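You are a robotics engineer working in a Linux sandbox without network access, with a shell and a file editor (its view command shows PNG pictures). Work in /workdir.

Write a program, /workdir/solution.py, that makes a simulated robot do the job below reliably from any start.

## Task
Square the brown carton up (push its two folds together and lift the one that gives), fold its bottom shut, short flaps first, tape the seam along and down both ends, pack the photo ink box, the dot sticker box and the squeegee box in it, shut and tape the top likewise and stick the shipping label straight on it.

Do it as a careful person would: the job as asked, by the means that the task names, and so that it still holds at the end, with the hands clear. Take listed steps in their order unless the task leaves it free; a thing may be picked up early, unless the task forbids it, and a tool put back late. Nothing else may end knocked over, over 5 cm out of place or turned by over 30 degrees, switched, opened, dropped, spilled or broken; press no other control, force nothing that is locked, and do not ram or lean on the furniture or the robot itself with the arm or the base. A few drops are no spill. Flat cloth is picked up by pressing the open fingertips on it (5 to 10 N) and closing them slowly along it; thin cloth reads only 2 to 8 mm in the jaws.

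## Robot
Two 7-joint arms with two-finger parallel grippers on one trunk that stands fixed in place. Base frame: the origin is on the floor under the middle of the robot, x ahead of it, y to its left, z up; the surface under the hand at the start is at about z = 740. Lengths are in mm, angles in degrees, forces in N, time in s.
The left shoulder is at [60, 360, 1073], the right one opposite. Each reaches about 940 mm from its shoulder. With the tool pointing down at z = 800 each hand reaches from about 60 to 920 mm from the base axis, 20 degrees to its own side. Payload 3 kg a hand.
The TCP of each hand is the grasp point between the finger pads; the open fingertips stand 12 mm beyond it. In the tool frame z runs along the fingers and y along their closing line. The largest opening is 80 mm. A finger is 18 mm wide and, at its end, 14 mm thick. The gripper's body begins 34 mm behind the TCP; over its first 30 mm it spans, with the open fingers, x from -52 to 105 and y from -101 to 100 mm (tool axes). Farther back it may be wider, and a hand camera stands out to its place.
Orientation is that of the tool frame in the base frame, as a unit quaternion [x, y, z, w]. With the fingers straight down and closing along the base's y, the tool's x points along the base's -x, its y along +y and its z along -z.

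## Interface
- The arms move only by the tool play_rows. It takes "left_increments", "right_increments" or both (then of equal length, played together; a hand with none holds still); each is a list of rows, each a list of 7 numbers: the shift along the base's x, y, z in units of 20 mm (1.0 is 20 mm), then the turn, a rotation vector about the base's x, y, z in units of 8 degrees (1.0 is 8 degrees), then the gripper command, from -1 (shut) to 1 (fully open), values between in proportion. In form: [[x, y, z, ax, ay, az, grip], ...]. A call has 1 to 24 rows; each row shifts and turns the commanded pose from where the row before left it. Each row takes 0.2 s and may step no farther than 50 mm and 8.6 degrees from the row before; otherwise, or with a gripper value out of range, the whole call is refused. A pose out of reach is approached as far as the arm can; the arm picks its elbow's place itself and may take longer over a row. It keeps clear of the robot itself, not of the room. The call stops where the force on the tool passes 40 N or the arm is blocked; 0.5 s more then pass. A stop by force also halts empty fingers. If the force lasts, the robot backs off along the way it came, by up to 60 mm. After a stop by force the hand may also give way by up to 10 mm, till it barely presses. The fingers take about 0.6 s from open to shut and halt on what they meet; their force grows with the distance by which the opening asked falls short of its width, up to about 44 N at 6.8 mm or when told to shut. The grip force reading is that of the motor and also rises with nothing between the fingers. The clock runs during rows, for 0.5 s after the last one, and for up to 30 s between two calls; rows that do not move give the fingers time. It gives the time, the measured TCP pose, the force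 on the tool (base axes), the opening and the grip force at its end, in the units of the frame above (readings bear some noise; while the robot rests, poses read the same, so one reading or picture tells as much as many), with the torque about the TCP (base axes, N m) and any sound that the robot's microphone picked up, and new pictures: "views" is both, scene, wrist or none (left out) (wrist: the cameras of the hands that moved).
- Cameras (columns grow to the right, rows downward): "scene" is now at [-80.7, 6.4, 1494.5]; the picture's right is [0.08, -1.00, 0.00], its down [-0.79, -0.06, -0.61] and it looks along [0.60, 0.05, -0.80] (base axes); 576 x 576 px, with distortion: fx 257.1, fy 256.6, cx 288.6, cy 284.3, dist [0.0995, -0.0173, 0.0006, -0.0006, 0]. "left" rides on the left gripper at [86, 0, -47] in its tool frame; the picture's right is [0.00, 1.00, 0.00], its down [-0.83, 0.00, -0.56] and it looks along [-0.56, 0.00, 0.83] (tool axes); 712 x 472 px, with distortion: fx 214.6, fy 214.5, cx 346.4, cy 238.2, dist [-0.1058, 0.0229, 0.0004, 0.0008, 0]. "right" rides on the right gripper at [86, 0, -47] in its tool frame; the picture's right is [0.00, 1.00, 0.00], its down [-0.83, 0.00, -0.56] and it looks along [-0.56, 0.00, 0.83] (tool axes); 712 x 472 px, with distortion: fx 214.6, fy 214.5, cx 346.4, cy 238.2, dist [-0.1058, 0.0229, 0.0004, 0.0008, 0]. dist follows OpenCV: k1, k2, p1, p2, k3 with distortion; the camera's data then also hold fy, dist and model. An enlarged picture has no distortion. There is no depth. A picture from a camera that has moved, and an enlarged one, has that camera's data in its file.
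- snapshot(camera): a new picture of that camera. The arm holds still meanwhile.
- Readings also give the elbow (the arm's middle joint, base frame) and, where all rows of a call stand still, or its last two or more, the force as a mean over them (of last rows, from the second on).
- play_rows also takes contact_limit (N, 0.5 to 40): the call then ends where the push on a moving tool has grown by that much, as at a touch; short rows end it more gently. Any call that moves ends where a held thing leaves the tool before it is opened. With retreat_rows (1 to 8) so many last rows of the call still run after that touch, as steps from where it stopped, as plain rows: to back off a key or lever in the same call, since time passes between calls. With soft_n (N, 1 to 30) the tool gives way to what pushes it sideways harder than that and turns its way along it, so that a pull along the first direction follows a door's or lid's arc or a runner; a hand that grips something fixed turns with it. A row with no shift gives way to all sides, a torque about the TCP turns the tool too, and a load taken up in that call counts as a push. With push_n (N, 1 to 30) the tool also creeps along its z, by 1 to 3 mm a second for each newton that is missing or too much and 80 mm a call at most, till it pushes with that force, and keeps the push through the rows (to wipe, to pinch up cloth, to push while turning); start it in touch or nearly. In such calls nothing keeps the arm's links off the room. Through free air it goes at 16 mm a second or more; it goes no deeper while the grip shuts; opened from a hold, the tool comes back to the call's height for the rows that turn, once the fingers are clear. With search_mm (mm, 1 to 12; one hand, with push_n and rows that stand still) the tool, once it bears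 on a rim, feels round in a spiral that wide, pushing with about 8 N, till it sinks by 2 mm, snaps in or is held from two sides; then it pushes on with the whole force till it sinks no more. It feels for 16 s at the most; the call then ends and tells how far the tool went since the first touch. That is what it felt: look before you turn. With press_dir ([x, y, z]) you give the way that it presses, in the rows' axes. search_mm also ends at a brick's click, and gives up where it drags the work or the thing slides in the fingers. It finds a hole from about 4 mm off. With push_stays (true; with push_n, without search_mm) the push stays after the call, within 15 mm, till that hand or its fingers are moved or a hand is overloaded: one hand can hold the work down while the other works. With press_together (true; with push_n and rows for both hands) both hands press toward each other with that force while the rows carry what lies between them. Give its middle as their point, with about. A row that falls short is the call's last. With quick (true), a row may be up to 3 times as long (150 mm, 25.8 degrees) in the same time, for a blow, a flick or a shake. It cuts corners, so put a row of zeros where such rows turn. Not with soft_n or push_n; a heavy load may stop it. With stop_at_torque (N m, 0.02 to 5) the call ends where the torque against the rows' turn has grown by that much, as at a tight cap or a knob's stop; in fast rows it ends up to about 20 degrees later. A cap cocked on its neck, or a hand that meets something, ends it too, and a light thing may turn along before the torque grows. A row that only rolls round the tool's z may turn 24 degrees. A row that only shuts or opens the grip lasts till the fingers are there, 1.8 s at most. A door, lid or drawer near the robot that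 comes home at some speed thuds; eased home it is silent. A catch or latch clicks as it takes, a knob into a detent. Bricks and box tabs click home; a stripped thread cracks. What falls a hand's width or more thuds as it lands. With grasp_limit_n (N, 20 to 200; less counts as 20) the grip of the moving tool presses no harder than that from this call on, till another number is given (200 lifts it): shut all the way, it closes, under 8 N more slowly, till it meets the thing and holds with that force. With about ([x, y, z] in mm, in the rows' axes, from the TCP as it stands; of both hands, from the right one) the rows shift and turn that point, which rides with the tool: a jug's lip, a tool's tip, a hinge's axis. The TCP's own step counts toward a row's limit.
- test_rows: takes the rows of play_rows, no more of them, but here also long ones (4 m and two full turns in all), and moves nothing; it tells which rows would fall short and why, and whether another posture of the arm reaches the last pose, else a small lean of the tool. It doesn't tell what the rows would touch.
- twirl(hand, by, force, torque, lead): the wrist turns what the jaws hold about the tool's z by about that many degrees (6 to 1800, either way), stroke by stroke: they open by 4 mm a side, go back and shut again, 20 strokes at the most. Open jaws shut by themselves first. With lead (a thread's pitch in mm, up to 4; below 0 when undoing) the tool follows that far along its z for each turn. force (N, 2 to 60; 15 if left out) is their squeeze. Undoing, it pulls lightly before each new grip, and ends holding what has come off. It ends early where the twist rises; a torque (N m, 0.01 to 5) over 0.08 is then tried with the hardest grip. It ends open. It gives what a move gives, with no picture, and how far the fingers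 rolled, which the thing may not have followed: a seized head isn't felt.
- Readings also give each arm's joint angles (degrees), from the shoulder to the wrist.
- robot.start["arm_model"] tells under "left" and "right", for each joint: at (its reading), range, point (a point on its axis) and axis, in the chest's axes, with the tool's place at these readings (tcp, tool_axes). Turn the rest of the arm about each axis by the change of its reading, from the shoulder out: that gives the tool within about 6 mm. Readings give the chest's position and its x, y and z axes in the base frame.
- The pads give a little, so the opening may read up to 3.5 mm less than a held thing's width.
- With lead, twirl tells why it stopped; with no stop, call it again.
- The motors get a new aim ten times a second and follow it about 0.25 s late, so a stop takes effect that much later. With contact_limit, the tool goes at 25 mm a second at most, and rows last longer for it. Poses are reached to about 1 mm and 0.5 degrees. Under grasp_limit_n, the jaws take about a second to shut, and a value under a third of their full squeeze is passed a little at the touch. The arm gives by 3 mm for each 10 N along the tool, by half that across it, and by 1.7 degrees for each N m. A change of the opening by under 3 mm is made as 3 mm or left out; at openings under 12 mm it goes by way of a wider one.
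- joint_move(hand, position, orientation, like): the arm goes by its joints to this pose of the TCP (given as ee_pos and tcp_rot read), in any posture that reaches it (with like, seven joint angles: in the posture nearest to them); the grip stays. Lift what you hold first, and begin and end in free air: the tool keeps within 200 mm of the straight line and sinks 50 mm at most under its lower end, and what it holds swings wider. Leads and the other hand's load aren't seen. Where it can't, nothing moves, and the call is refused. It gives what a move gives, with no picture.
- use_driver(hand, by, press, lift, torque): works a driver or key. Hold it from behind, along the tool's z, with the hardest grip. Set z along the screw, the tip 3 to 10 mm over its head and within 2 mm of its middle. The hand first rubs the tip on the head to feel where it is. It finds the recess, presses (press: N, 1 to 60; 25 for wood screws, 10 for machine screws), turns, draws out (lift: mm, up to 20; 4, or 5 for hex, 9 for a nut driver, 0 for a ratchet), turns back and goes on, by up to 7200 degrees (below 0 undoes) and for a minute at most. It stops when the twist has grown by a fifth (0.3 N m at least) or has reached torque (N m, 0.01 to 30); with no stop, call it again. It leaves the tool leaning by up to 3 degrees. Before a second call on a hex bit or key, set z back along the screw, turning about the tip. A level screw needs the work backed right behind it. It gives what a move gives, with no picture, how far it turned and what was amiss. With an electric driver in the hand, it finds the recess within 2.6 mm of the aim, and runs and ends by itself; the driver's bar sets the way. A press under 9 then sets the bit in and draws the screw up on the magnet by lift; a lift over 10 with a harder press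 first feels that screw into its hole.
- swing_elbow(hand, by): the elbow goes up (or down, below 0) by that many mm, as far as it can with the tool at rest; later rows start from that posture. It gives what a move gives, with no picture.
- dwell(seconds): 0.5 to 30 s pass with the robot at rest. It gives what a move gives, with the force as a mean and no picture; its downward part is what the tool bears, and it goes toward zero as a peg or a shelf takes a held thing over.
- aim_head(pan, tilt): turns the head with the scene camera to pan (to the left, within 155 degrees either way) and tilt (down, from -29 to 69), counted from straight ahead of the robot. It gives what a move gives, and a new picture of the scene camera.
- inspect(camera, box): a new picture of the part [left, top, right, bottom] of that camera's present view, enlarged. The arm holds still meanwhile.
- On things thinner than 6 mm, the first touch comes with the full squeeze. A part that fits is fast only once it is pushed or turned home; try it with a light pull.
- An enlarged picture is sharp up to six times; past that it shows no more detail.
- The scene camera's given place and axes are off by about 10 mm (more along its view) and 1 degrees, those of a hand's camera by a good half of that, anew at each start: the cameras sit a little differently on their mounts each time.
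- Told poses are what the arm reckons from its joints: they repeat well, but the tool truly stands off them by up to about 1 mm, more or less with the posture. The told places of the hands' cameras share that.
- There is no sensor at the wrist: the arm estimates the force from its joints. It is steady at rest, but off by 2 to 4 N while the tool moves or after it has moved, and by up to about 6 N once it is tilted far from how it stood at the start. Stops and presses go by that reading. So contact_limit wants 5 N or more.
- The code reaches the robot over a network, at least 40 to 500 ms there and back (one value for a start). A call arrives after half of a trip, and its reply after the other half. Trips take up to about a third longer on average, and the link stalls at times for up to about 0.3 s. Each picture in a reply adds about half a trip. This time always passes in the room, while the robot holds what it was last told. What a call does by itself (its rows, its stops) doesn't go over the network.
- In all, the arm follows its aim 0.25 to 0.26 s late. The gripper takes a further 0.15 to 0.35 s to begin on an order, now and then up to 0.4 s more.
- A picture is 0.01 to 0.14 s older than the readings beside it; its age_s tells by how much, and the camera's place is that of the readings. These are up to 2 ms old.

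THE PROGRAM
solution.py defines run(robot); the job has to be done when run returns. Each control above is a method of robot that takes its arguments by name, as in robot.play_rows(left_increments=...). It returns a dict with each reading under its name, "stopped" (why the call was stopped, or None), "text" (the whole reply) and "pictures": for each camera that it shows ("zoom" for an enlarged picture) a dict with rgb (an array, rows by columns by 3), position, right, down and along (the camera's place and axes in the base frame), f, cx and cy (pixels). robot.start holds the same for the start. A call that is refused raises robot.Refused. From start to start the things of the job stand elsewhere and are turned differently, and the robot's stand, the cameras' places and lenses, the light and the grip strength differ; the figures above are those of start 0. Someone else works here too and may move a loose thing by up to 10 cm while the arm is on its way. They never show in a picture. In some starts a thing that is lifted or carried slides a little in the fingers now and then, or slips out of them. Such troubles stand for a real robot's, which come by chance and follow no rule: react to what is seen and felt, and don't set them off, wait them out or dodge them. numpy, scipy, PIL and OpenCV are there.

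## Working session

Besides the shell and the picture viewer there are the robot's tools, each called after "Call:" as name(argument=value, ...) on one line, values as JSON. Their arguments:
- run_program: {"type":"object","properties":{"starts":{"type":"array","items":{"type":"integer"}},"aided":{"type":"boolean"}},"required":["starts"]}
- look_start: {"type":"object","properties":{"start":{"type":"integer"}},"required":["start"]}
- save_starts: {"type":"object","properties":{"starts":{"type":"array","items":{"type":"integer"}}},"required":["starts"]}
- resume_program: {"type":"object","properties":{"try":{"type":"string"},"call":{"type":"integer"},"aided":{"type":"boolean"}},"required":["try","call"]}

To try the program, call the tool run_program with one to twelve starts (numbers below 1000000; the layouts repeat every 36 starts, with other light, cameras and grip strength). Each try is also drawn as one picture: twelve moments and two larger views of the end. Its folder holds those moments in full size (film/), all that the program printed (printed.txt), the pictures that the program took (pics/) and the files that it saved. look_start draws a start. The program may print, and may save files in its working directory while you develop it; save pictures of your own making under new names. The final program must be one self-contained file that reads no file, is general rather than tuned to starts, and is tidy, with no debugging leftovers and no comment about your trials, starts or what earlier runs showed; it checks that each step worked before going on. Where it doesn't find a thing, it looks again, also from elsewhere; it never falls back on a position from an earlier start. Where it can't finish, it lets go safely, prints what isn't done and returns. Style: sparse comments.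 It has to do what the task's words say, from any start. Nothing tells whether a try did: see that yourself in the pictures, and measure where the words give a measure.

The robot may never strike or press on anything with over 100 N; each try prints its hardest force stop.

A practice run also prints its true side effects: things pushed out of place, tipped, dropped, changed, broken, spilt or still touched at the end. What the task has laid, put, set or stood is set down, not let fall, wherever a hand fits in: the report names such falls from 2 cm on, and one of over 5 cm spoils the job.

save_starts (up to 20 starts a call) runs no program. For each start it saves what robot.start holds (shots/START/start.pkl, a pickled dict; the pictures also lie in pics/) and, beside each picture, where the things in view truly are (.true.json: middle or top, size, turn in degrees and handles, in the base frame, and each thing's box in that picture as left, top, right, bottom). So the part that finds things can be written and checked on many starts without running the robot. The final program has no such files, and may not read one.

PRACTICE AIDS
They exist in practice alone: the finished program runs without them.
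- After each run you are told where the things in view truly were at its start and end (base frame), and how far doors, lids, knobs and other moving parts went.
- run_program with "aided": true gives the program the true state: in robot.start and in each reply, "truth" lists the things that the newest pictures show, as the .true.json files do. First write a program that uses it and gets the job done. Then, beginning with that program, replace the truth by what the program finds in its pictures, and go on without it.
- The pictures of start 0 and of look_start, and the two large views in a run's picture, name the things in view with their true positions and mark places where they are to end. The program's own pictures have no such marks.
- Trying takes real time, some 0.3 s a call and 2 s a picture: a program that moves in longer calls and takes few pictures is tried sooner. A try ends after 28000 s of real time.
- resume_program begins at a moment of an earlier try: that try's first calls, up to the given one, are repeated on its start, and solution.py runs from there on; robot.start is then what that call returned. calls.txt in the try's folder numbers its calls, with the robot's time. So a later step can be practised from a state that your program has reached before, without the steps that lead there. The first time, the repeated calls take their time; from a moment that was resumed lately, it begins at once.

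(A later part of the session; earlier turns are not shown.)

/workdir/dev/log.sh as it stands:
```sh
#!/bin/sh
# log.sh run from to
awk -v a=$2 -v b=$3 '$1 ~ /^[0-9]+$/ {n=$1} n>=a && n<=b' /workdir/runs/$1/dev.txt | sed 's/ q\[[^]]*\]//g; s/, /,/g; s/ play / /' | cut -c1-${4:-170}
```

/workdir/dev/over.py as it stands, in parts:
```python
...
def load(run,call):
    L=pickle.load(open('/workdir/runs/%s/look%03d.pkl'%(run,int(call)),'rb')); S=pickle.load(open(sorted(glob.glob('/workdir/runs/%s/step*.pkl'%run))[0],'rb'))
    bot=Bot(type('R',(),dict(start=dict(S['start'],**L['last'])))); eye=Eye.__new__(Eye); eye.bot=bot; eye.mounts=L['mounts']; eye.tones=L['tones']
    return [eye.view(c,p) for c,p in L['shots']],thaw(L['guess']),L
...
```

```bash
cd /workdir && cat dev/show.py; grep -n -A5 "^def feeder_hand\|^def block_hand\|^def gun_hand\|^def tape_steps\|^def roller_hand" src/30_poses.py; grep -n "^SIZES\|LABEL_HEIGHT=" src/*.py; for r in 079_start149 079_start150 079_start153 079_start158 079_start161 079_start168 079_start111; do grep -E "label:129[67]" runs/$r/dev.txt | head -6 | sed 's/ q\[[^]]*\]//g; s/, /,/g; s/ play / /; s/ M\[[^]]*\]//' | awk '{printf "%s %s %s %s | ", $4,$5,$6,$7} END{print ""}' | cut -c1-330; done; grep -E "pick:1207|look.*dot" runs/079_start164/dev.txt | sed 's/ q\[[^]]*\]//g; s/, /,/g' | cut -c1-130 | tail -22; python3 dev/show.py 079_start148:482 079_start164:309
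```

```text
import sys,pickle,cv2,numpy as np
# show.py run:call[:index] ... -> pics/m.png
tiles=[]
for a in sys.argv[1:]:
    run,call,*idx=a.split(':'); L=pickle.load(open('/workdir/runs/%s/look%03d.pkl'%(run,int(call)),'rb'))
    for i in ([int(x) for x in idx[0]] if idx else range(len(L['shots']))):
        c,p=L['shots'][i]; im=p['rgb'][...,::-1].copy(); im=cv2.resize(im,(int(im.shape[1]*472/im.shape[0]),472))
        cv2.putText(im,'%s %s %s %s'%(run[-3:],call,L['tag'],c),(4,16),0,0.5,(0,0,255),1); tiles.append(im)
rows=[[]]
for t in tiles:
    if sum(x.shape[1] for x in rows[-1])+t.shape[1]>1950: rows.append([])
    rows[-1].append(t)
W=max(sum(x.shape[1] for x in r) for r in rows)
cv2.imwrite('/workdir/pics/m.png',np.vstack([np.pad(np.hstack(r),((0,0),(0,W-sum(x.shape[1] for x in r)),(0,0))) for r in rows]))
52:def gun_hand(k,grip,along,up,pitch,pry=0):
53-    """The right hand's pose for the roller's axle over the seam, with the handle ahead and pitched up. The hand is pitched more by the angle that the gun pries the jaws."""
54-    x=-cos(pitch)*k.left-sin(pitch)*Z; y=-sin(pitch)*k.left+cos(pitch)*Z; axes=np.column_stack([x,y,np.cross(x,y)])
55-    return k.at(along,0,up+1.75)+axes@(grip[0]-Gun.ROLLER),axes@spin(-pry)@grip[1],0
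56-
57:def roller_hand(k,grip,run,pitch,press,pry=0,drag=2):
58-    """The same for a point run mm along the tape from mid seam, aimed so that the yielding arm presses with that force."""
59-    end=np.sign(run); over=abs(run)-108.5; normal=heading(90-end*90*np.clip(over/20,0,1))[:2]
60-    axle=vec(end*min(abs(run),108.5),-max(over-20,0))+12*normal
61-    force=press*normal-drag*vec(normal[1],-normal[0])
62-    lever=200*vec(-sin(pitch),cos(pitch))-33*vec(cos(pitch),sin(pitch))
--
66:def tape_steps(k,grip):
67-    first=[(-150,20,92),(-112,-52,97),(-112,5,97),(-105,9,80),(-40,10,80)]; rest=[(110,9,75),(135,14,60),(130,-4,24),(114,-58,20),(195,-10,55),(170,70,75),(0,90,85)]
68-    steps=right_only(gun_hand(k,grip,*p) for p in first)+[dict(left=p) for p in (straddle_hand(k,25),beside_hand(k,20),beside_hand(k,-8))]
69-    return steps+right_only(gun_hand(k,grip,*p) for p in rest)
70-
71-def lay_gun_poses(gun,side):
--
100:def feeder_hand(feeder,side,x,z,opening=0):
101-    toward=heading(feeder.yaw+90)
102-    return label_hand(feeder.middle+toward*(x-82)+Z*(LABEL_HEIGHT+z),toward,40,side,opening)
103-
104-def lay_hand(k,side,along,z,pitch=45,opening=0): return label_hand(k.at(along,-36,z),-k.left,pitch,side,opening)
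105-def dab_hand(k,along,z): return tip(k.at(along,-36,z),lean(k.left,25),30)
--
109:def block_hand(block,angle,tilt,offset=0,roll=0,camera_low=False):
110-    """A grasp from above, with the fingers tipped toward that angle from the block's length and that far from its middle."""
111-    toward=heading(block.yaw+angle); R=turn(toward,roll)@lean(toward,tilt,camera_low)
112-    depth=min(14+27*abs(sin(roll)),block.size[2]-3-9*sin(tilt)-50*abs(sin(roll)))
113-    return block.middle+Z*(block.base+block.size[2]-depth)+heading(block.yaw+squared(angle))*offset-12*R[:,2],R,80
src/20_things.py:4:SIZES={**ITEMS,'label feeder':(120,118,75)}
src/20_things.py:6:LABEL_HEIGHT=75
l[540,76,822] e[-0.1,-0.2,-0.2] F[1,-1,-2] w40.0 | l[538,73,833] e[-2.2,-3.4,4.9] F[-1,-1,7] w3.2 | l[539,75,837] e[1.8,2.0,2.7] F[-1,6,5] w0.9 | l[533,67,846] e[0.3,0.3,-0.4] F[2,2,-2] w0.3 | l[527,58,864] e[0.6,-0.2,-0.3] F[0,1,-1] w0.3 | l[516,43,895] e[0.1,-0.4,-0.1] F[0,4,-2] w0.3 | 
l[608,181,823] e[0.7,2.0,0.2] F[-1,-1,1] w40.1 | l[605,177,834] e[-2.4,-2.0,6.8] F[-11,-3,18] w2.0 | l[607,178,838] e[3.0,1.1,3.7] F[4,-2,7] w0.3 | l[598,175,847] e[1.1,1.6,-0.1] F[0,0,-1] w0.3 | l[590,169,865] e[1.2,1.0,0.2] F[-1,0,0] w0.3 | l[573,160,895] e[0.9,1.6,-0.1] F[-1,-1,0] w0.3 | 
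l[613,80,823] e[-0.2,-0.1,-0.1] F[-1,-3,-2] w40.1 | l[613,79,836] e[-0.5,-1.2,8.8] F[-8,1,17] w0.6 | l[613,80,838] e[2.6,2.5,3.0] F[2,4,5] w0.2 | l[606,70,846] e[0.8,-0.5,-0.3] F[-2,-2,-2] w0.2 | l[599,63,864] e[0.3,-0.4,-0.5] F[0,-2,-1] w0.2 | l[586,49,895] e[-0.3,-0.2,-0.1] F[0,-2,-3] w0.2 | 
l[584,164,822] e[0.3,0.1,-0.5] F[-2,0,1] w39.8 | l[583,162,836] e[-0.6,-1.2,8.3] F[-9,2,20] w1.0 | l[584,163,838] e[3.5,2.1,3.1] F[4,4,7] w0.3 | l[574,155,846] e[-0.1,-0.3,-0.9] F[-3,-1,-3] w0.3 | l[567,150,864] e[0.3,0.4,-0.7] F[-3,-1,-2] w0.3 | l[553,137,894] e[0.4,0.4,-0.2] F[-2,-2,0] w0.3 | 
l[511,102,823] e[-0.3,-0.1,0.4] F[-2,-3,-1] w39.6 | l[509,100,836] e[-1.9,-2.2,8.7] F[-8,0,18] w1.0 | l[510,101,839] e[2.2,1.7,4.0] F[3,1,4] w0.3 | l[502,94,847] e[-0.3,0.4,0.4] F[-1,0,-2] w0.2 | l[496,86,865] e[0.5,-0.3,0.7] F[-2,-1,-4] w0.2 | l[482,73,896] e[-0.1,-0.2,0.9] F[0,0,-2] w0.2 | 
l[681,58,823] e[-0.5,-0.3,0.2] F[0,1,2] w40.0 | l[680,54,835] e[-2.4,-3.4,7.4] F[-6,2,15] w2.1 | l[681,56,839] e[1.8,1.4,4.0] F[5,5,8] w0.5 | l[674,50,846] e[0.1,0.5,-0.2] F[3,4,0] w0.3 | l[666,42,866] e[-0.5,0.1,0.8] F[1,2,0] w0.3 | l[653,28,895] e[-0.6,-0.3,-0.0] F[1,2,1] w0.3 | 
l[568,240,822] e[-0.1,0.8,-0.5] F[2,3,0] w39.9 | l[566,235,832] e[-2.1,-4.1,4.2] F[-3,-4,11] w3.4 | l[568,238,837] e[1.5,1.9,2.6] F[5,1,9] w1.1 | l[562,230,846] e[-0.0,0.9,-0.7] F[2,2,1] w0.2 | l[557,221,865] e[0.0,0.7,-0.1] F[4,1,2] w0.2 | l[547,205,895] e[-0.6,1.0,-0.1] F[2,2,1] w0.2 | 
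310 play t461 pick:1207 r[547,-38,802] e[-0.6,-0.1,0.3] F[-2,0,0] M[0.06,-0.06,0.0] w79.7  
311 play t463 pick:1207 r[547,-39,783] e[-0.7,-0.4,7.1] F[-2,0,2] M[0.16,-0.12,-0.03] w79.7  stopped in row 3 (right hand): the fo
   look 325 dot sticker box [548.6,-36.5] yaw146.2 moved [0,0] 0 | 105/0 sure err[1.7,-1.8] 0.2 tilt0
   look 329 dot sticker box [548.6,-36.6] yaw146.2 moved [0,0] 0 | 131/0 sure err[1.7,-1.7] 0.2 tilt0
   look 333 dot sticker box [549.0,-36.6] yaw146.2 moved [0,0] 0 | 125/0 sure err[1.3,-2.0] 0.2 tilt0
334 play t485 pick:1207 r[548,-38,802] e[0.0,0.5,0.2] F[-1,0,0] M[0.03,-0.1,-0.03] w79.7  
335 play t487 pick:1207 r[550,-37,784] e[1.6,1.0,7.9] F[-1,-1,3] M[0.19,-0.19,0.02] w79.7  stopped in row 3 (right hand): the forc
   look 349 dot sticker box [548.6,-36.5] yaw146.3 moved [0,0] 0 | 106/0 sure err[1.7,-1.8] 0.3 tilt0
   look 353 dot sticker box [548.7,-36.7] yaw146.2 moved [0,0] 0 | 130/0 sure err[1.5,-1.8] 0.2 tilt0
   look 357 dot sticker box [548.7,-36.7] yaw146.3 moved [0,0] 0 | 123/0 sure err[1.6,-1.8] 0.3 tilt0
358 play t511 pick:1207 r[543,-43,802] e[-1.9,-0.4,0.7] F[-1,1,1] M[0.08,-0.05,-0.03] w79.7  
359 play t512 pick:1207 r[544,-42,793] e[-0.8,1.0,17.7] F[0,0,2] M[0.17,-0.04,-0.04] w79.7  stopped in row 2 (right hand): the for
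   look 373 dot sticker box [548.6,-36.5] yaw146.2 moved [0,0] 0 | 105/0 sure err[1.7,-1.8] 0.2 tilt0
   look 377 dot sticker box [548.7,-36.7] yaw146.2 moved [0,0] 0 | 131/0 sure err[1.5,-1.7] 0.2 tilt0
   look 381 dot sticker box [548.8,-36.6] yaw146.2 moved [0,0] 0 | 124/0 sure err[1.5,-1.9] 0.2 tilt0
382 play t534 pick:1207 r[547,-40,802] e[-0.5,-1.8,-0.1] F[0,2,1] M[-0.01,-0.02,-0.04] w79.7  
383 play t536 pick:1207 r[548,-40,784] e[-0.2,-1.7,8.0] F[-2,0,4] M[0.18,-0.19,0.0] w79.7  stopped in row 3 (right hand): the forc
   look 397 dot sticker box [548.6,-36.5] yaw146.3 moved [0,0] 0 | 106/0 sure err[1.7,-1.8] 0.3 tilt0
   look 401 dot sticker box [548.6,-36.5] yaw146.1 moved [0,0] 0 | 131/0 sure err[1.7,-1.8] 0.1 tilt0
   look 405 dot sticker box [548.7,-36.6] yaw146.2 moved [0,0] 0 | 123/0 sure err[1.6,-1.9] 0.2 tilt0
406 play t557 pick:1207 r[545,-43,800] e[0.3,-0.3,-1.3] F[0,1,2] M[0.11,-0.1,-0.01] w79.7  
407 play t558 pick:1207 r[546,-42,792] e[1.2,0.3,17.3] F[1,1,1] M[0.05,-0.01,-0.15] w79.7  stopped in row 2 (right hand): the forc
```

View /workdir/pics/m.png

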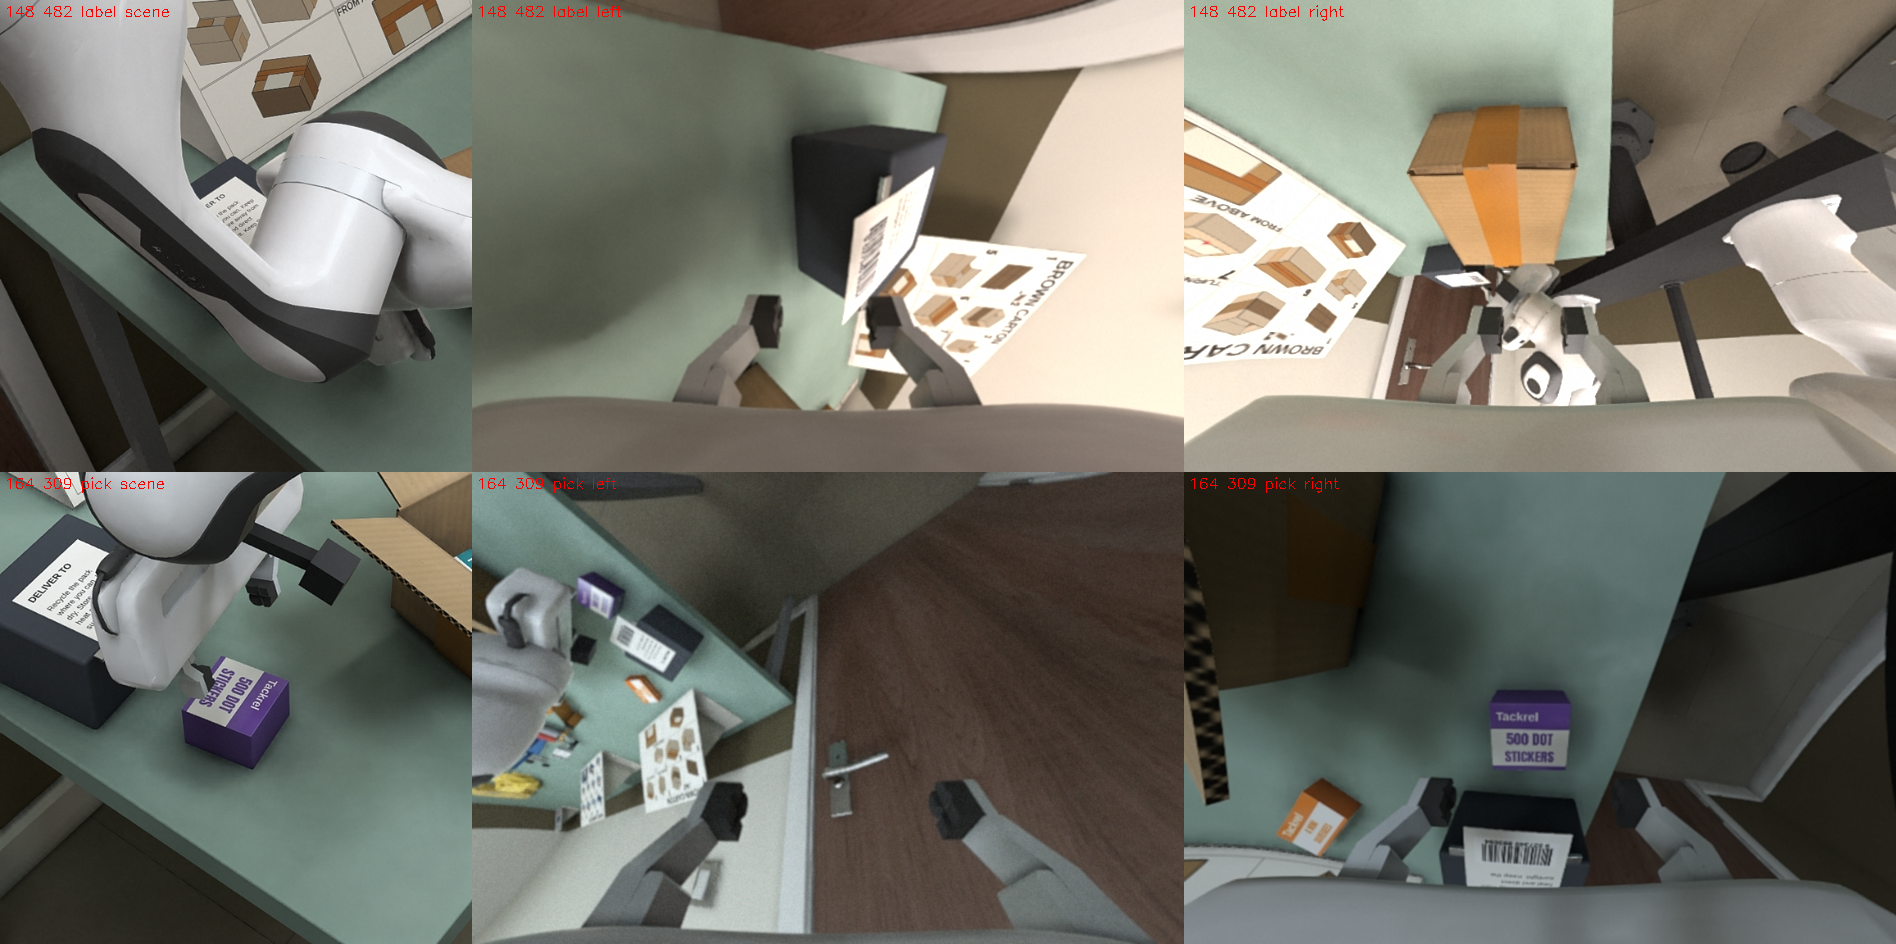

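```bash
cd /workdir && sed -n 1,36p src/20_things.py; sed -n 92,99p src/30_poses.py; cat runs/079_start164/end.json | python3 -c "
import json,sys
T=json.load(sys.stdin)
for k in T:
    if 'dot' in k or 'ink' in k or 'squee' in k: print(T[k])"
```

```text
CARD=3.5
ITEMS={'photo ink box':(105,42,42),'dot sticker box':(58,56,38),'squeegee box':(90,54,24)}
SIZES={**ITEMS,'label feeder':(120,118,75)}
PAINT=dict(zip(ITEMS,('teal','purple','orange')))
LABEL_HEIGHT=75

class Thing:
    """A camera sees a thing as convex parts, each a colour and its corners. SPREAD is how unsure each of its numbers is."""
    SPREAD=vec(30,30,10)
    PERIOD=360
    def vary(self,by): self.middle,self.yaw=self.middle+vec(by[0],by[1],0),self.yaw+by[2]
    def like(self,**changes):
        other=copy.deepcopy(self); vars(other).update(changes)
        return other
    def near(self,other,mm=12,degrees=6): return norm(self.middle-other.middle)<mm and abs(wrap(self.yaw-other.yaw))<degrees

class Block(Thing):
    """A box that stands on the table, or on something of the given height."""
    PERIOD=180
    def __init__(self,name,middle,yaw,base=0): self.name,self.middle,self.yaw,self.base,self.size=name,on_table(middle),yaw,base,vec(*SIZES[name])
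    def box(self): return Box(self.middle+Z*(self.base+self.size[2]/2),spin(self.yaw),self.size/2)
    def boxes(self): return [self.box()]
    def faces(self):
        """The box as it may have come to rest."""
        sizes=sorted(self.size,reverse=True)
        return [self]+[self.like(size=vec(*sizes[:i],*sizes[i+1:],sizes[i])) for i in range(3) if abs(sizes[i]-self.size[2])>4]
    def parts(self): return [(PAINT[self.name],self.box().corners())]
    def outline(self): return self.box().surface()

class Label(Thing):
    name='label'
    PERIOD=180
    def __init__(self,middle,yaw): self.middle,self.yaw=middle,yaw
    def parts(self): return [('white',Box(self.middle,spin(self.yaw),(38.3,57.5,0)).corners())]

        return point+40*R[:,1]*np.sign(R[:,1]@out)-12*R[:,2],R,80
    return both(hand)

def label_hand(point,toward,pitch,side,opening):
    """The fingers point toward a level direction and down, one above the other, with the camera on that side."""
    z=toward*cos(pitch)-Z*sin(pitch)
    return point-12*z,frame(z,side*np.cross(Z,toward)),opening

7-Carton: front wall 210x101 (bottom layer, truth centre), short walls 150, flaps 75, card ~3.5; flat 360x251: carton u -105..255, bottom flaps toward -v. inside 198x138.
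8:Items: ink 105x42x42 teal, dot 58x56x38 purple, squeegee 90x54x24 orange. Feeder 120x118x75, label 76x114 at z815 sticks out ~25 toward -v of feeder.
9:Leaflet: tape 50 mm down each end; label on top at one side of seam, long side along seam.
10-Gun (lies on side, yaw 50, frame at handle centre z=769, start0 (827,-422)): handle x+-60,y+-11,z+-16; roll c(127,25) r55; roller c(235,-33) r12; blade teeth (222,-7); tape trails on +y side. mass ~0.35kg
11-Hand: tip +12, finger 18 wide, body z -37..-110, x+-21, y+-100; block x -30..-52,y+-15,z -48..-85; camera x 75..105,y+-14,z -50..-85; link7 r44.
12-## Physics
--
{'name': 'photo ink box', 'centre': [610.0, -240.0, 768.0], 'size': [105.0, 42.0, 42.0], 'yaw': -150.0, 'tilt': 0, 'foot_top_z': [747.0, 789.0]}
{'name': 'dot sticker box', 'centre': [549.0, -39.0, 759.0], 'size': [58.0, 56.0, 38.0], 'yaw': 146.0, 'tilt': 0, 'foot_top_z': [740.0, 778.0]}
{'name': 'squeegee box', 'centre': [825.0, -72.0, 752.0], 'size': [90.0, 54.0, 24.0], 'yaw': -166.0, 'tilt': 0, 'foot_top_z': [740.0, 764.0]}
```

```bash
cd /workdir && ls runs/079_start148/look49* runs/079_start148/look50*; python3 - <<'EOF'
import pickle,glob
for f in sorted(glob.glob('/workdir/runs/079_start148/look*.pkl'))[-42:-24]:
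    L=pickle.load(open(f,'rb')); print(f[-7:-4],L['tag'],L['truth'].get('shipping label'))
EOF
grep -h "grip_force\|grip force" runs/079_start148/calls.txt | head -2; sed -n '484,489p' runs/079_start148/calls.txt | cut -c1-300
```

```text
runs/079_start148/look498.pkl
runs/079_start148/look501.pkl
runs/079_start148/look506.pkl
291 pick {'name': 'shipping label', 'centre': [583.0, 117.0, 815.0], 'size': [76.0, 114.0, 0.0], 'yaw': -45.0, 'tilt': 0, 'foot_top_z': [814.0, 816.0]}
300 pack {'name': 'shipping label', 'centre': [583.0, 117.0, 815.0], 'size': [76.0, 114.0, 0.0], 'yaw': -45.0, 'tilt': 0, 'foot_top_z': [814.0, 816.0]}
312 pack {'name': 'shipping label', 'centre': [583.0, 117.0, 815.0], 'size': [76.0, 114.0, 0.0], 'yaw': -45.0, 'tilt': 0, 'foot_top_z': [814.0, 816.0]}
317 pick {'name': 'shipping label', 'centre': [583.0, 117.0, 815.0], 'size': [76.0, 114.0, 0.0], 'yaw': -45.0, 'tilt': 0, 'foot_top_z': [814.0, 816.0]}
321 pick {'name': 'shipping label', 'centre': [583.0, 117.0, 815.0], 'size': [76.0, 114.0, 0.0], 'yaw': -45.0, 'tilt': 0, 'foot_top_z': [814.0, 816.0]}
330 pack {'name': 'shipping label', 'centre': [583.0, 117.0, 815.0], 'size': [76.0, 114.0, 0.0], 'yaw': -45.0, 'tilt': 0, 'foot_top_z': [814.0, 816.0]}
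342 pack {'name': 'shipping label', 'centre': [583.0, 117.0, 815.0], 'size': [76.0, 114.0, 0.0], 'yaw': -45.0, 'tilt': 0, 'foot_top_z': [814.0, 816.0]}
346 pick {'name': 'shipping label', 'centre': [583.0, 117.0, 815.0], 'size': [76.0, 114.0, 0.0], 'yaw': -45.0, 'tilt': 0, 'foot_top_z': [814.0, 816.0]}
350 pick {'name': 'shipping label', 'centre': [583.0, 117.0, 815.0], 'size': [76.0, 114.0, 0.0], 'yaw': -45.0, 'tilt': 0, 'foot_top_z': [814.0, 816.0]}
359 pack {'name': 'shipping label', 'centre': [583.0, 117.0, 815.0], 'size': [76.0, 114.0, 0.0], 'yaw': -45.0, 'tilt': 0, 'foot_top_z': [814.0, 816.0]}
371 fold_short {'name': 'shipping label', 'centre': [583.0, 117.0, 815.0], 'size': [76.0, 114.0, 0.0], 'yaw': -45.0, 'tilt': 0, 'foot_top_z': [814.0, 816.0]}
377 fold_short {'name': 'shipping label', 'centre': [583.0, 117.0, 815.0], 'size': [76.0, 114.0, 0.0], 'yaw': -45.0, 'tilt': 0, 'foot_top_z': [814.0, 816.0]}
382 slide {'name': 'shipping label', 'centre': [583.0, 117.0, 815.0], 'size': [76.0, 114.0, 0.0], 'yaw': -45.0, 'tilt': 0, 'foot_top_z': [814.0, 816.0]}
391 slide {'name': 'shipping label', 'centre': [583.0, 117.0, 815.0], 'size': [76.0, 114.0, 0.0], 'yaw': -45.0, 'tilt': 0, 'foot_top_z': [814.0, 816.0]}
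397 fold_long {'name': 'shipping label', 'centre': [583.0, 117.0, 815.0], 'size': [76.0, 114.0, 0.0], 'yaw': -45.0, 'tilt': 0, 'foot_top_z': [814.0, 816.0]}
405 fold_long {'name': 'shipping label', 'centre': [583.0, 117.0, 815.0], 'size': [76.0, 114.0, 0.0], 'yaw': -45.0, 'tilt': 0, 'foot_top_z': [814.0, 816.0]}
410 fold_long {'name': 'shipping label', 'centre': [583.0, 117.0, 815.0], 'size': [76.0, 114.0, 0.0], 'yaw': -45.0, 'tilt': 0, 'foot_top_z': [814.0, 816.0]}
417 fold_long {'name': 'shipping label', 'centre': [583.0, 117.0, 815.0], 'size': [76.0, 114.0, 0.0], 'yaw': -45.0, 'tilt': 0, 'foot_top_z': [814.0, 816.0]}
484 750.8 s play_rows
485 752.0 s play_rows
486 753.3 s play_rows
487 755.0 s play_rows
488 757.0 s play_rows
489 759.1 s play_rows
```

```bash
cd /workdir && python3 - <<'EOF'
import pickle,glob
for f in sorted(glob.glob('/workdir/runs/079_start148/look*.pkl')):
    if 470<int(f[-7:-4])<560:
        L=pickle.load(open(f,'rb')); t=L['truth'].get('shipping label'); print(f[-7:-4],L['tag'],t and (t['centre'],t['yaw'],t['tilt']),L['last']['left_grip_force'])
EOF
python3 dev/show.py 079_start148:498:01 079_start148:510
```

```text
471 check_tape ([583.0, 117.0, 815.0], -45.0, 0) 0.1
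474 label ([583.0, 117.0, 815.0], -45.0, 0) 0.1
478 label ([583.0, 117.0, 815.0], -45.0, 0) 0.1
482 label ([583.0, 117.0, 815.0], -45.0, 0) 0.0
498 tour ([416.0, 356.0, 1100.0], 100.0, 88) 0.0
501 label ([420.0, 355.0, 1100.0], 99.0, 91) 0.0
506 label ([502.0, 51.0, 867.0], 44.0, 89) 0.1
510 label ([461.0, 102.0, 740.0], 47.0, 180) 0.1
525 tour ([461.0, 102.0, 740.0], 47.0, 180) 0.0
528 label ([461.0, 102.0, 740.0], 47.0, 180) 0.0
532 label ([461.0, 102.0, 740.0], 47.0, 180) 0.1
536 label ([461.0, 102.0, 740.0], 47.0, 180) 0.0
551 tour ([461.0, 102.0, 740.0], 47.0, 180) 0.1
554 label ([461.0, 102.0, 740.0], 47.0, 180) 0.1
558 label ([461.0, 102.0, 740.0], 47.0, 180) 0.1
```

View /workdir/pics/m.png

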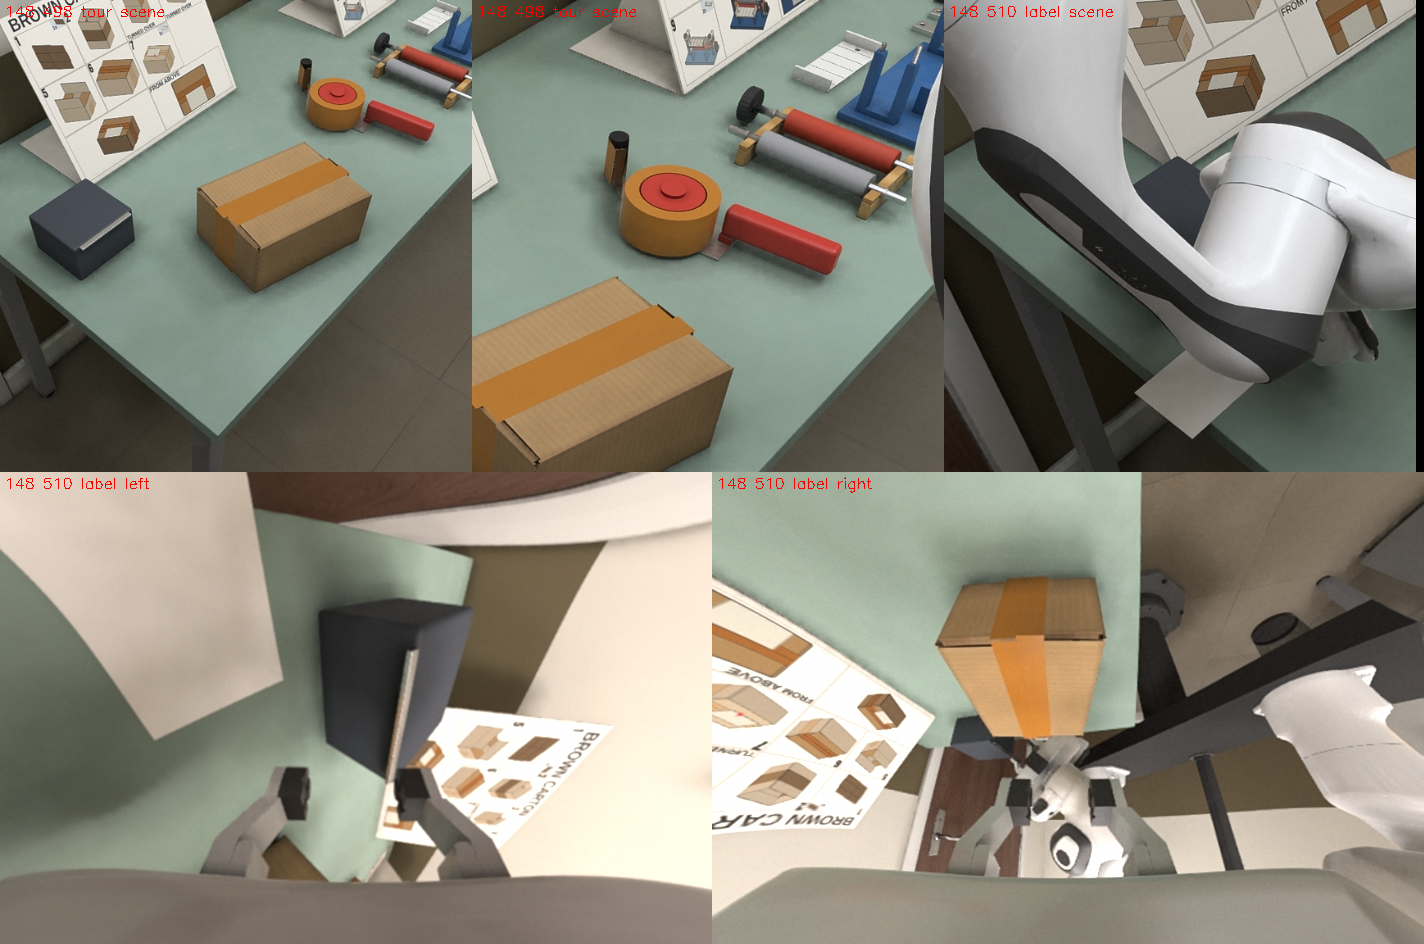

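```bash
cd /workdir && grep -H "left the tool" runs/0[67]*/dev.txt | grep -v TROUBLE | grep -v FAILED | sed 's/ q\[[^]]*\]//g; s/, /,/g; s/\/dev.txt//; s/runs.//' | cut -c1-95; echo; ls -d runs/07[0-9]_* | sed 's/.*start//' | sort -un | tr '\n' ' '; grep -n -A9 "^def shares" src/35_sight.py; grep -n -A16 "^class View" src/35_sight.py; grep -n "TONES\|'dark'" src/35_sight.py | cut -c1-260; grep -n -A14 "def views" src/35_sight.py; sh dev/log.sh 079_start111 205 214 150;  sh dev/log.sh 079_start168 18 22 150
```

```text
067_start27:164 play t234 park_gun:676 r[861,-458,880] e[-0.2,0.5,0.3] F[1,-1,-2] M[0.09,-0.12,
069_start101:48 play t73 pick:1100 r[715,58,865] e[1.0,0.2,-4.1] F[0,4,3] M[-0.6,-0.09,-0.06] w
069_start102:602 play t907 park_gun:1006 r[873,-494,822] e[-4.1,-3.5,11.3] F[1,0,0] M[-0.06,0.0
069_start107:279 play t488 pick:1100 r[476,156,881] e[-0.7,0.1,-4.9] F[-1,1,0] M[-0.08,-0.18,-0
069_start107:414 play t696 tape:984 r[667,-262,1110] e[0.2,-0.0,50.2] F[2,-1,0] M[-0.08,0.03,0.
074_start112:173 play t275 tape:999 r[690,-347,1139] e[0.9,0.4,-0.2] F[-3,-2,-4] M[0.31,-0.3,0.
074_start119:212 play t304 park_gun:1021 r[862,-505,812] e[-1.1,-0.5,2.3] F[0,-2,2] M[-0.08,0.0
076_start112:220 play t360 lay_gun:1081 r[811,-368,911] e[22.3,-0.3,-210.6] F[0,-1,-2] M[0.19,-
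079_start112:162 play t254 lay_strip:1042 r[681,-332,1065] e[-0.3,0.6,0.8] F[-2,-1,-1] M[0.2,-0

1 27 102 111 112 113 114 115 118 119 120 121 123 124 125 148 149 150 153 158 161 164 168 195:def shares(views,points,normal,test):
196-    """For each view that sees most of these points of a surface, the share of them whose tone passes the test."""
197-    for view in views:
198-        pixels,depths=view.project(points); seen=(view.at(view.open,pixels)[:,0]>0.99)&(depths>50)
199-        if seen.mean()>0.6 and unit(view.position-points.mean(0))@normal>0.25: yield test(view.at(view.tones,pixels)[seen,0]).mean()
200-
201-def area_within(view,colour,corners):
202-    """Square mm of a colour that show within an outline."""
203-    return (view.colour(colour)*view.cover(view.hulls([(colour,corners)]))).sum()*(view.project(corners.mean(0))[1]/view.f)**2
204-
21:class View:
22-    """An undistorted picture. The mount is the camera's shift and turn from its told place; bulk is balls that hide things."""
23-    def __init__(self,camera,picture,mount,tone,bulk):
24-        self.camera,self.mount=camera,mount; self.f,self.centre=picture['f'],vec(picture['cx'],picture['cy'])
25-        self.position,self.axes=vec(*picture['position']),np.column_stack([picture[k] for k in ('right','down','along')])
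26-        self.rgb=picture['rgb'].astype(np.float32); self.size=np.array(self.rgb.shape[1::-1]); self.maps={}
27-        if 'dist' in picture:
28-            lens=[np.array([[self.f,0,picture['cx']],[0,fy,picture['cy']],[0,0,1]]) for fy in (picture['fy'],self.f)]
29-            self.rgb=cv2.undistort(self.rgb,lens[0],np.array(picture['dist']),None,lens[1])
30-        self.tones=tones(self.rgb)-tone; light=self.tones[::3,::3,2][norm(self.tones[::3,::3,:2])<0.04]
31-        if len(light)>1000: self.tones[...,2]-=np.percentile(light,60)
32-        self.tones[(self.rgb.max(2)>250)&(self.rgb.min(2)>200),:2]=COLOURS['white'][0]
33-        self.open=np.ones(self.size[::-1],np.float32)
34-        for pixel,depth,radius in zip(*self.project(bulk[:,:3]),bulk[:,3]):
35-            if depth>radius+8: cv2.circle(self.open,pixel.astype(int).tolist(),int(self.f*radius/depth)+1,0,-1)
36-    def project(self,points,mount=None):
37-        mount=self.mount if mount is None else mount
219:    def views(self,thing,margin=110):
220-        corners=np.vstack([c for _,c in thing.parts()]); low,high=corners.min(0),corners.max(0)
221-        return [self.zoom((low+high)/2,norm(high-low)/2+margin)]+[self.snapshot(h) for h in HANDS]
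222-    def calibrate(self,cartons,views):
223-        """Fits the mounts on the flat carton, from the best of these guesses at its place."""
224-        results=[]
225-        for carton in cartons:
226-            for mount in self.mounts.values(): mount[:]=0
227-            results.append((fit([carton],views,(40,30,20,10,5),self.mounts),copy.deepcopy(self.mounts)))
228-        match,mounts=max(results,key=lambda result:result[0].value)
229-        for camera,mount in mounts.items(): self.mounts[camera][:]=mount
230-        return match
205 t336 roll:1036 r[614,-70,1148] e[-0.6,-0.3,6.5] F[2,-5,14] M[-0.26,-0.27,0.27] w22.1 rip 
206 t337 lay_strip:1051 l[567,7,958] e[-0.7,-0.7,-0.7] F[3,0,1] M[0.14,0.16,-0.26] w69.7  
207 t339 lay_strip:1051 l[624,33,954] e[-0.3,-0.5,-0.2] F[2,1,2] M[-0.05,0.08,-0.08] w0.0  
208 t341 lay_strip:1051 l[625,33,933] e[-0.1,0.1,7.3] F[-3,4,17] M[0.17,0.2,0.07] w0.0  
209 t345 roll:1036 r[514,61,1140] e[-0.4,0.6,-0.7] F[-1,0,-3] M[0.25,0.21,0.29] w22.1 rip,rip,rip 
210 t348 lay_strip:1054 r[407,200,1038] e[-9.3,12.6,5.2] F[-1,-3,-2] M[0.2,0.41,0.37] w22.1  
211 t350 tape:1064 r[395,215,1109] e[0.4,-0.4,-0.2] F[0,-1,-4] M[0.2,0.26,0.16] w22.1  
212 t354 tape:1065 r[604,-56,1221] e[0.0,-0.3,-0.1] F[-2,0,-4] M[0.03,-0.12,0.09] w22.1 snap 
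213 t355 tape:1066 l[625,32,959] e[-0.2,-1.1,-0.1] F[1,-1,0] M[0.1,0.14,-0.21] w0.0  
214 t357 tape:1066 l[545,135,1033] e[-0.4,-1.2,-0.6] F[2,1,0] M[0.12,0.13,-0.04] w0.0  
   TROUBLE 214 tape row 9 (row 9: the arm would meet the other arm; short by 5.0 mm and 1.0 degrees)
19 t45 drag:918 l[575,-168,877] e[0.4,0.6,-0.9] F[1,2,1] M[-0.18,0.17,-0.02] w0.0  
19 joint_move REFUSED it found no way there; nothing moved
20 join t46 drag:918 r[760,-278,929] e[-0.1,-0.0,0.4] F[2,-3,-1] M[0.1,0.19,0.05] w80.0  
20 joint_move REFUSED it found no way there; nothing moved
21 join t48 drag:918 r[778,-266,903] e[0.4,0.2,0.5] F[1,-1,0] M[-0.13,0.07,0.0] w80.0  
21 joint_move REFUSED it found no way there; nothing moved
   TROUBLE 21 drag it found no way there; nothing moved
22 t49 let_go:1347 l[575,-168,878] e[0.5,0.8,-0.3] F[1,2,1] M[-0.23,0.25,-0.15] w0.0  
```

```bash
cd /workdir && for r in 148 149 150 153 158 161 164 168 111; do grep -E "lay_strip:1054" runs/079_start$r/dev.txt | sed 's/, /,/g; s/ play / /; s/ M\[[^]]*\]//' | cut -c1-130; done; grep -B12 "^197 " runs/079_start111/dev.txt | grep plan; grep -h "would meet\|short by" runs/07*/dev.txt | cut -c1-150 | sort | uniq -c; sed -n 1,20p src/35_sight.py; grep -n -B3 -A3 "^1[89] " runs/079_start168/dev.txt | cut -c1-220 | tail -8; grep "^2[01] j" runs/079_start168/dev.txt | cut -c1-200
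```

```text
210 t330 lay_strip:1054 r[459,71,1027] e[-2.4,2.9,0.1] F[-5,6,-5] w22.0 q[-51,-19,107,133,-101,45,-103] rip 
450 t701 lay_strip:1054 r[471,76,953] e[-3.5,4.5,0.1] F[-6,6,-2] w22.0 q[-5,43,69,132,-128,94,-113] rip 
197 t297 lay_strip:1054 r[435,41,1029] e[-1.3,1.7,0.6] F[1,3,-1] w23.5 q[98,7,-34,133,-87,68,-116] rip 
439 t651 lay_strip:1054 r[463,50,954] e[-0.4,2.2,0.1] F[0,5,-1] w24.1 q[-60,-37,118,127,-68,47,-114] rip 
211 t309 lay_strip:1054 r[492,130,1028] e[-3.2,2.8,0.5] F[-6,6,-6] w22.1 q[8,33,62,116,-108,86,-125] rip 
447 t642 lay_strip:1054 r[520,130,954] e[-4.0,3.4,0.3] F[-4,6,-4] w22.4 q[4,44,59,120,-131,84,-118] rip 
235 t358 lay_strip:1054 r[507,88,1028] e[-2.2,4.5,1.2] F[-6,3,-3] w21.9 q[-14,31,74,130,-127,75,-118] rip 
489 t738 lay_strip:1054 r[516,97,954] e[-1.9,3.3,0.3] F[-5,4,-5] w21.9 q[-4,44,65,126,-134,85,-116] rip 
230 t423 lay_strip:1054 r[479,93,1028] e[-2.9,1.9,0.1] F[-8,9,-4] w21.9 q[-64,-20,118,126,-95,44,-109] rip 
469 t846 lay_strip:1054 r[491,96,953] e[-3.4,2.4,0.9] F[-6,8,-4] w22.3 q[-2,42,66,128,-130,89,-114] rip 
174 t263 lay_strip:1054 r[424,101,1026] e[-2.4,2.2,-0.4] F[-1,5,-2] w21.9 q[-50,-21,112,130,-89,49,-108] rip 
411 t613 lay_strip:1054 r[445,107,953] e[-2.1,3.5,0.6] F[-2,7,-3] w22.0 q[6,40,64,128,-121,95,-111] rip 
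196 t292 lay_strip:1054 r[464,44,1027] e[-3.0,3.3,-0.4] F[-3,4,-3] w22.1 q[-60,-8,116,137,-108,54,-104] rip 
213 t351 lay_strip:1054 r[496,82,1029] e[-2.2,2.2,0.5] F[-1,6,-3] w23.1 q[-61,-28,113,124,-80,42,-119] rip 
450 t711 lay_strip:1054 r[501,88,956] e[-3.2,1.4,0.8] F[-2,6,-5] w23.1 q[8,39,58,120,-113,92,-117] rip 
210 t348 lay_strip:1054 r[407,200,1038] e[-9.3,12.6,5.2] F[-1,-3,-2] w22.1 q[18,34,63,115,-109,88,-123]  
292 t484 lay_strip:1054 r[426,182,1028] e[-2.4,1.2,0.7] F[-1,4,-3] w23.7 q[7,51,77,117,-124,104,-130] rip 
529 t898 lay_strip:1054 r[438,188,953] e[-2.5,2.1,-0.2] F[-3,3,-1] w23.7 q[27,41,50,111,-110,91,-119] rip 
      1    FAILED handle B row 1 (row 1: joint 2, 7 at its end (1 is at the shoulder); short by 10.0 mm and 1.0 degrees)
      1    TROUBLE 214 tape row 9 (row 9: the arm would meet the other arm; short by 5.0 mm and 1.0 degrees)
      1    TROUBLE 298 recover row 1 (row 1: joint 2, 7 at its end (1 is at the shoulder); short by 10.0 mm and 1.0 degrees)

# Against the table: log(red/green) and log(blue/green) at two ends of a line, the distance from it, and a range of log brightness.
COLOURS=dict(table=((0,0.005),(0.005,-0.02),0.06,(-1.6,0.5)),card=((0.25,-0.2),(0.35,-0.3),0.07,(-2.3,0.7)),
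             tape=((0.44,-0.45),(0.6,-0.9),0.09,(-2.3,0.5)),orange=((0.55,-0.33),(0.76,-0.85),0.09,(-2,0.5)),
             red=((0.75,-0.02),(1.2,-0.1),0.22,(-2,0.5)),teal=((-0.13,0.08),(-0.9,0.12),0.08,(-2,0.7)),
             purple=((0.24,0.3),(0.55,0.8),0.12,(-2,0.5)),white=((0.1,0.08),(0.16,0.03),0.07,(0.1,2)),
             dark=((0.04,0.17),(0.11,0.08),0.07,(-3,-0.7)))
MOUNT_SPREAD=dict(scene=vec(10,10,15,1,1,1),left=vec(6,6,8,0.6,0.6,0.6),right=vec(6,6,8,0.6,0.6,0.6))

def tones(rgb):
    logs=np.log(cv2.GaussianBlur(rgb.astype(np.float32),(0,0),0.7)+4)
    return np.dstack([logs[...,0]-logs[...,1],logs[...,2]-logs[...,1],logs.mean(2)])

def table_tone(picture):
    """The tone of the green table top, the least red of the large surfaces, which gives a camera's colour cast."""
    rgb=cv2.blur(picture['rgb'],(5,5)); x=tones(rgb)[::3,::3][rgb[::3,::3].max(2)<235]; x=x[(x[:,0]>-0.4)&(x[:,1]<0.1)&(x[:,2]>4.1)]
    tone=np.median(x[np.argsort(x[:,0])[:len(x)//30]],0)
    for _ in range(5): tone=np.median(x[norm(x[:,:2]-tone[:2])<0.04],0)
    return tone

16-== survey call 18 real 89 lyi [625.6, -188.5] yaw-21.4 sk2 [0, 0, 0, 0]
17-   survey carton err[-1.1, -0.9] -0.4 sk0 fl[0, 0, 0, 0] tilt0; tape g err[-1.2, -0.6] -0.2 tilt0; photo  err[-0.8, 0.9] -0.6 tilt0; dot st err[-0.2, 0.3] 0.5 tilt0; squeeg err[-0.1, 0.1] 0.3 tilt0; label  err[-0.5, 0
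18-   plan 20 ('left', 'right') l:g20 r:j22
19:19 play t45 drag:918 l[575, -168, 877] e[0.4, 0.6, -0.9] F[1, 2, 1] M[-0.18, 0.17, -0.02] w0.0 q[43, 43, 4, 87, -9, 44, 30]  
20:19 joint_move REFUSED it found no way there; nothing moved
21-20 join t46 drag:918 r[760, -278, 929] e[-0.1, -0.0, 0.4] F[2, -3, -1] M[0.1, 0.19, 0.05] w80.0 q[12, 41, -7, 78, 4, 68, 10]  
22-20 joint_move REFUSED it found no way there; nothing moved
23-21 join t48 drag:918 r[778, -266, 903] e[0.4, 0.2, 0.5] F[1, -1, 0] M[-0.13, 0.07, 0.0] w80.0 q[11, 44, -4, 77, 3, 63, 20]  
20 join t46 drag:918 r[760, -278, 929] e[-0.1, -0.0, 0.4] F[2, -3, -1] M[0.1, 0.19, 0.05] w80.0 q[12, 41, -7, 78, 4, 68, 10]  
20 joint_move REFUSED it found no way there; nothing moved
21 join t48 drag:918 r[778, -266, 903] e[0.4, 0.2, 0.5] F[1, -1, 0] M[-0.13, 0.07, 0.0] w80.0 q[11, 44, -4, 77, 3, 63, 20]  
21 joint_move REFUSED it found no way there; nothing moved
```

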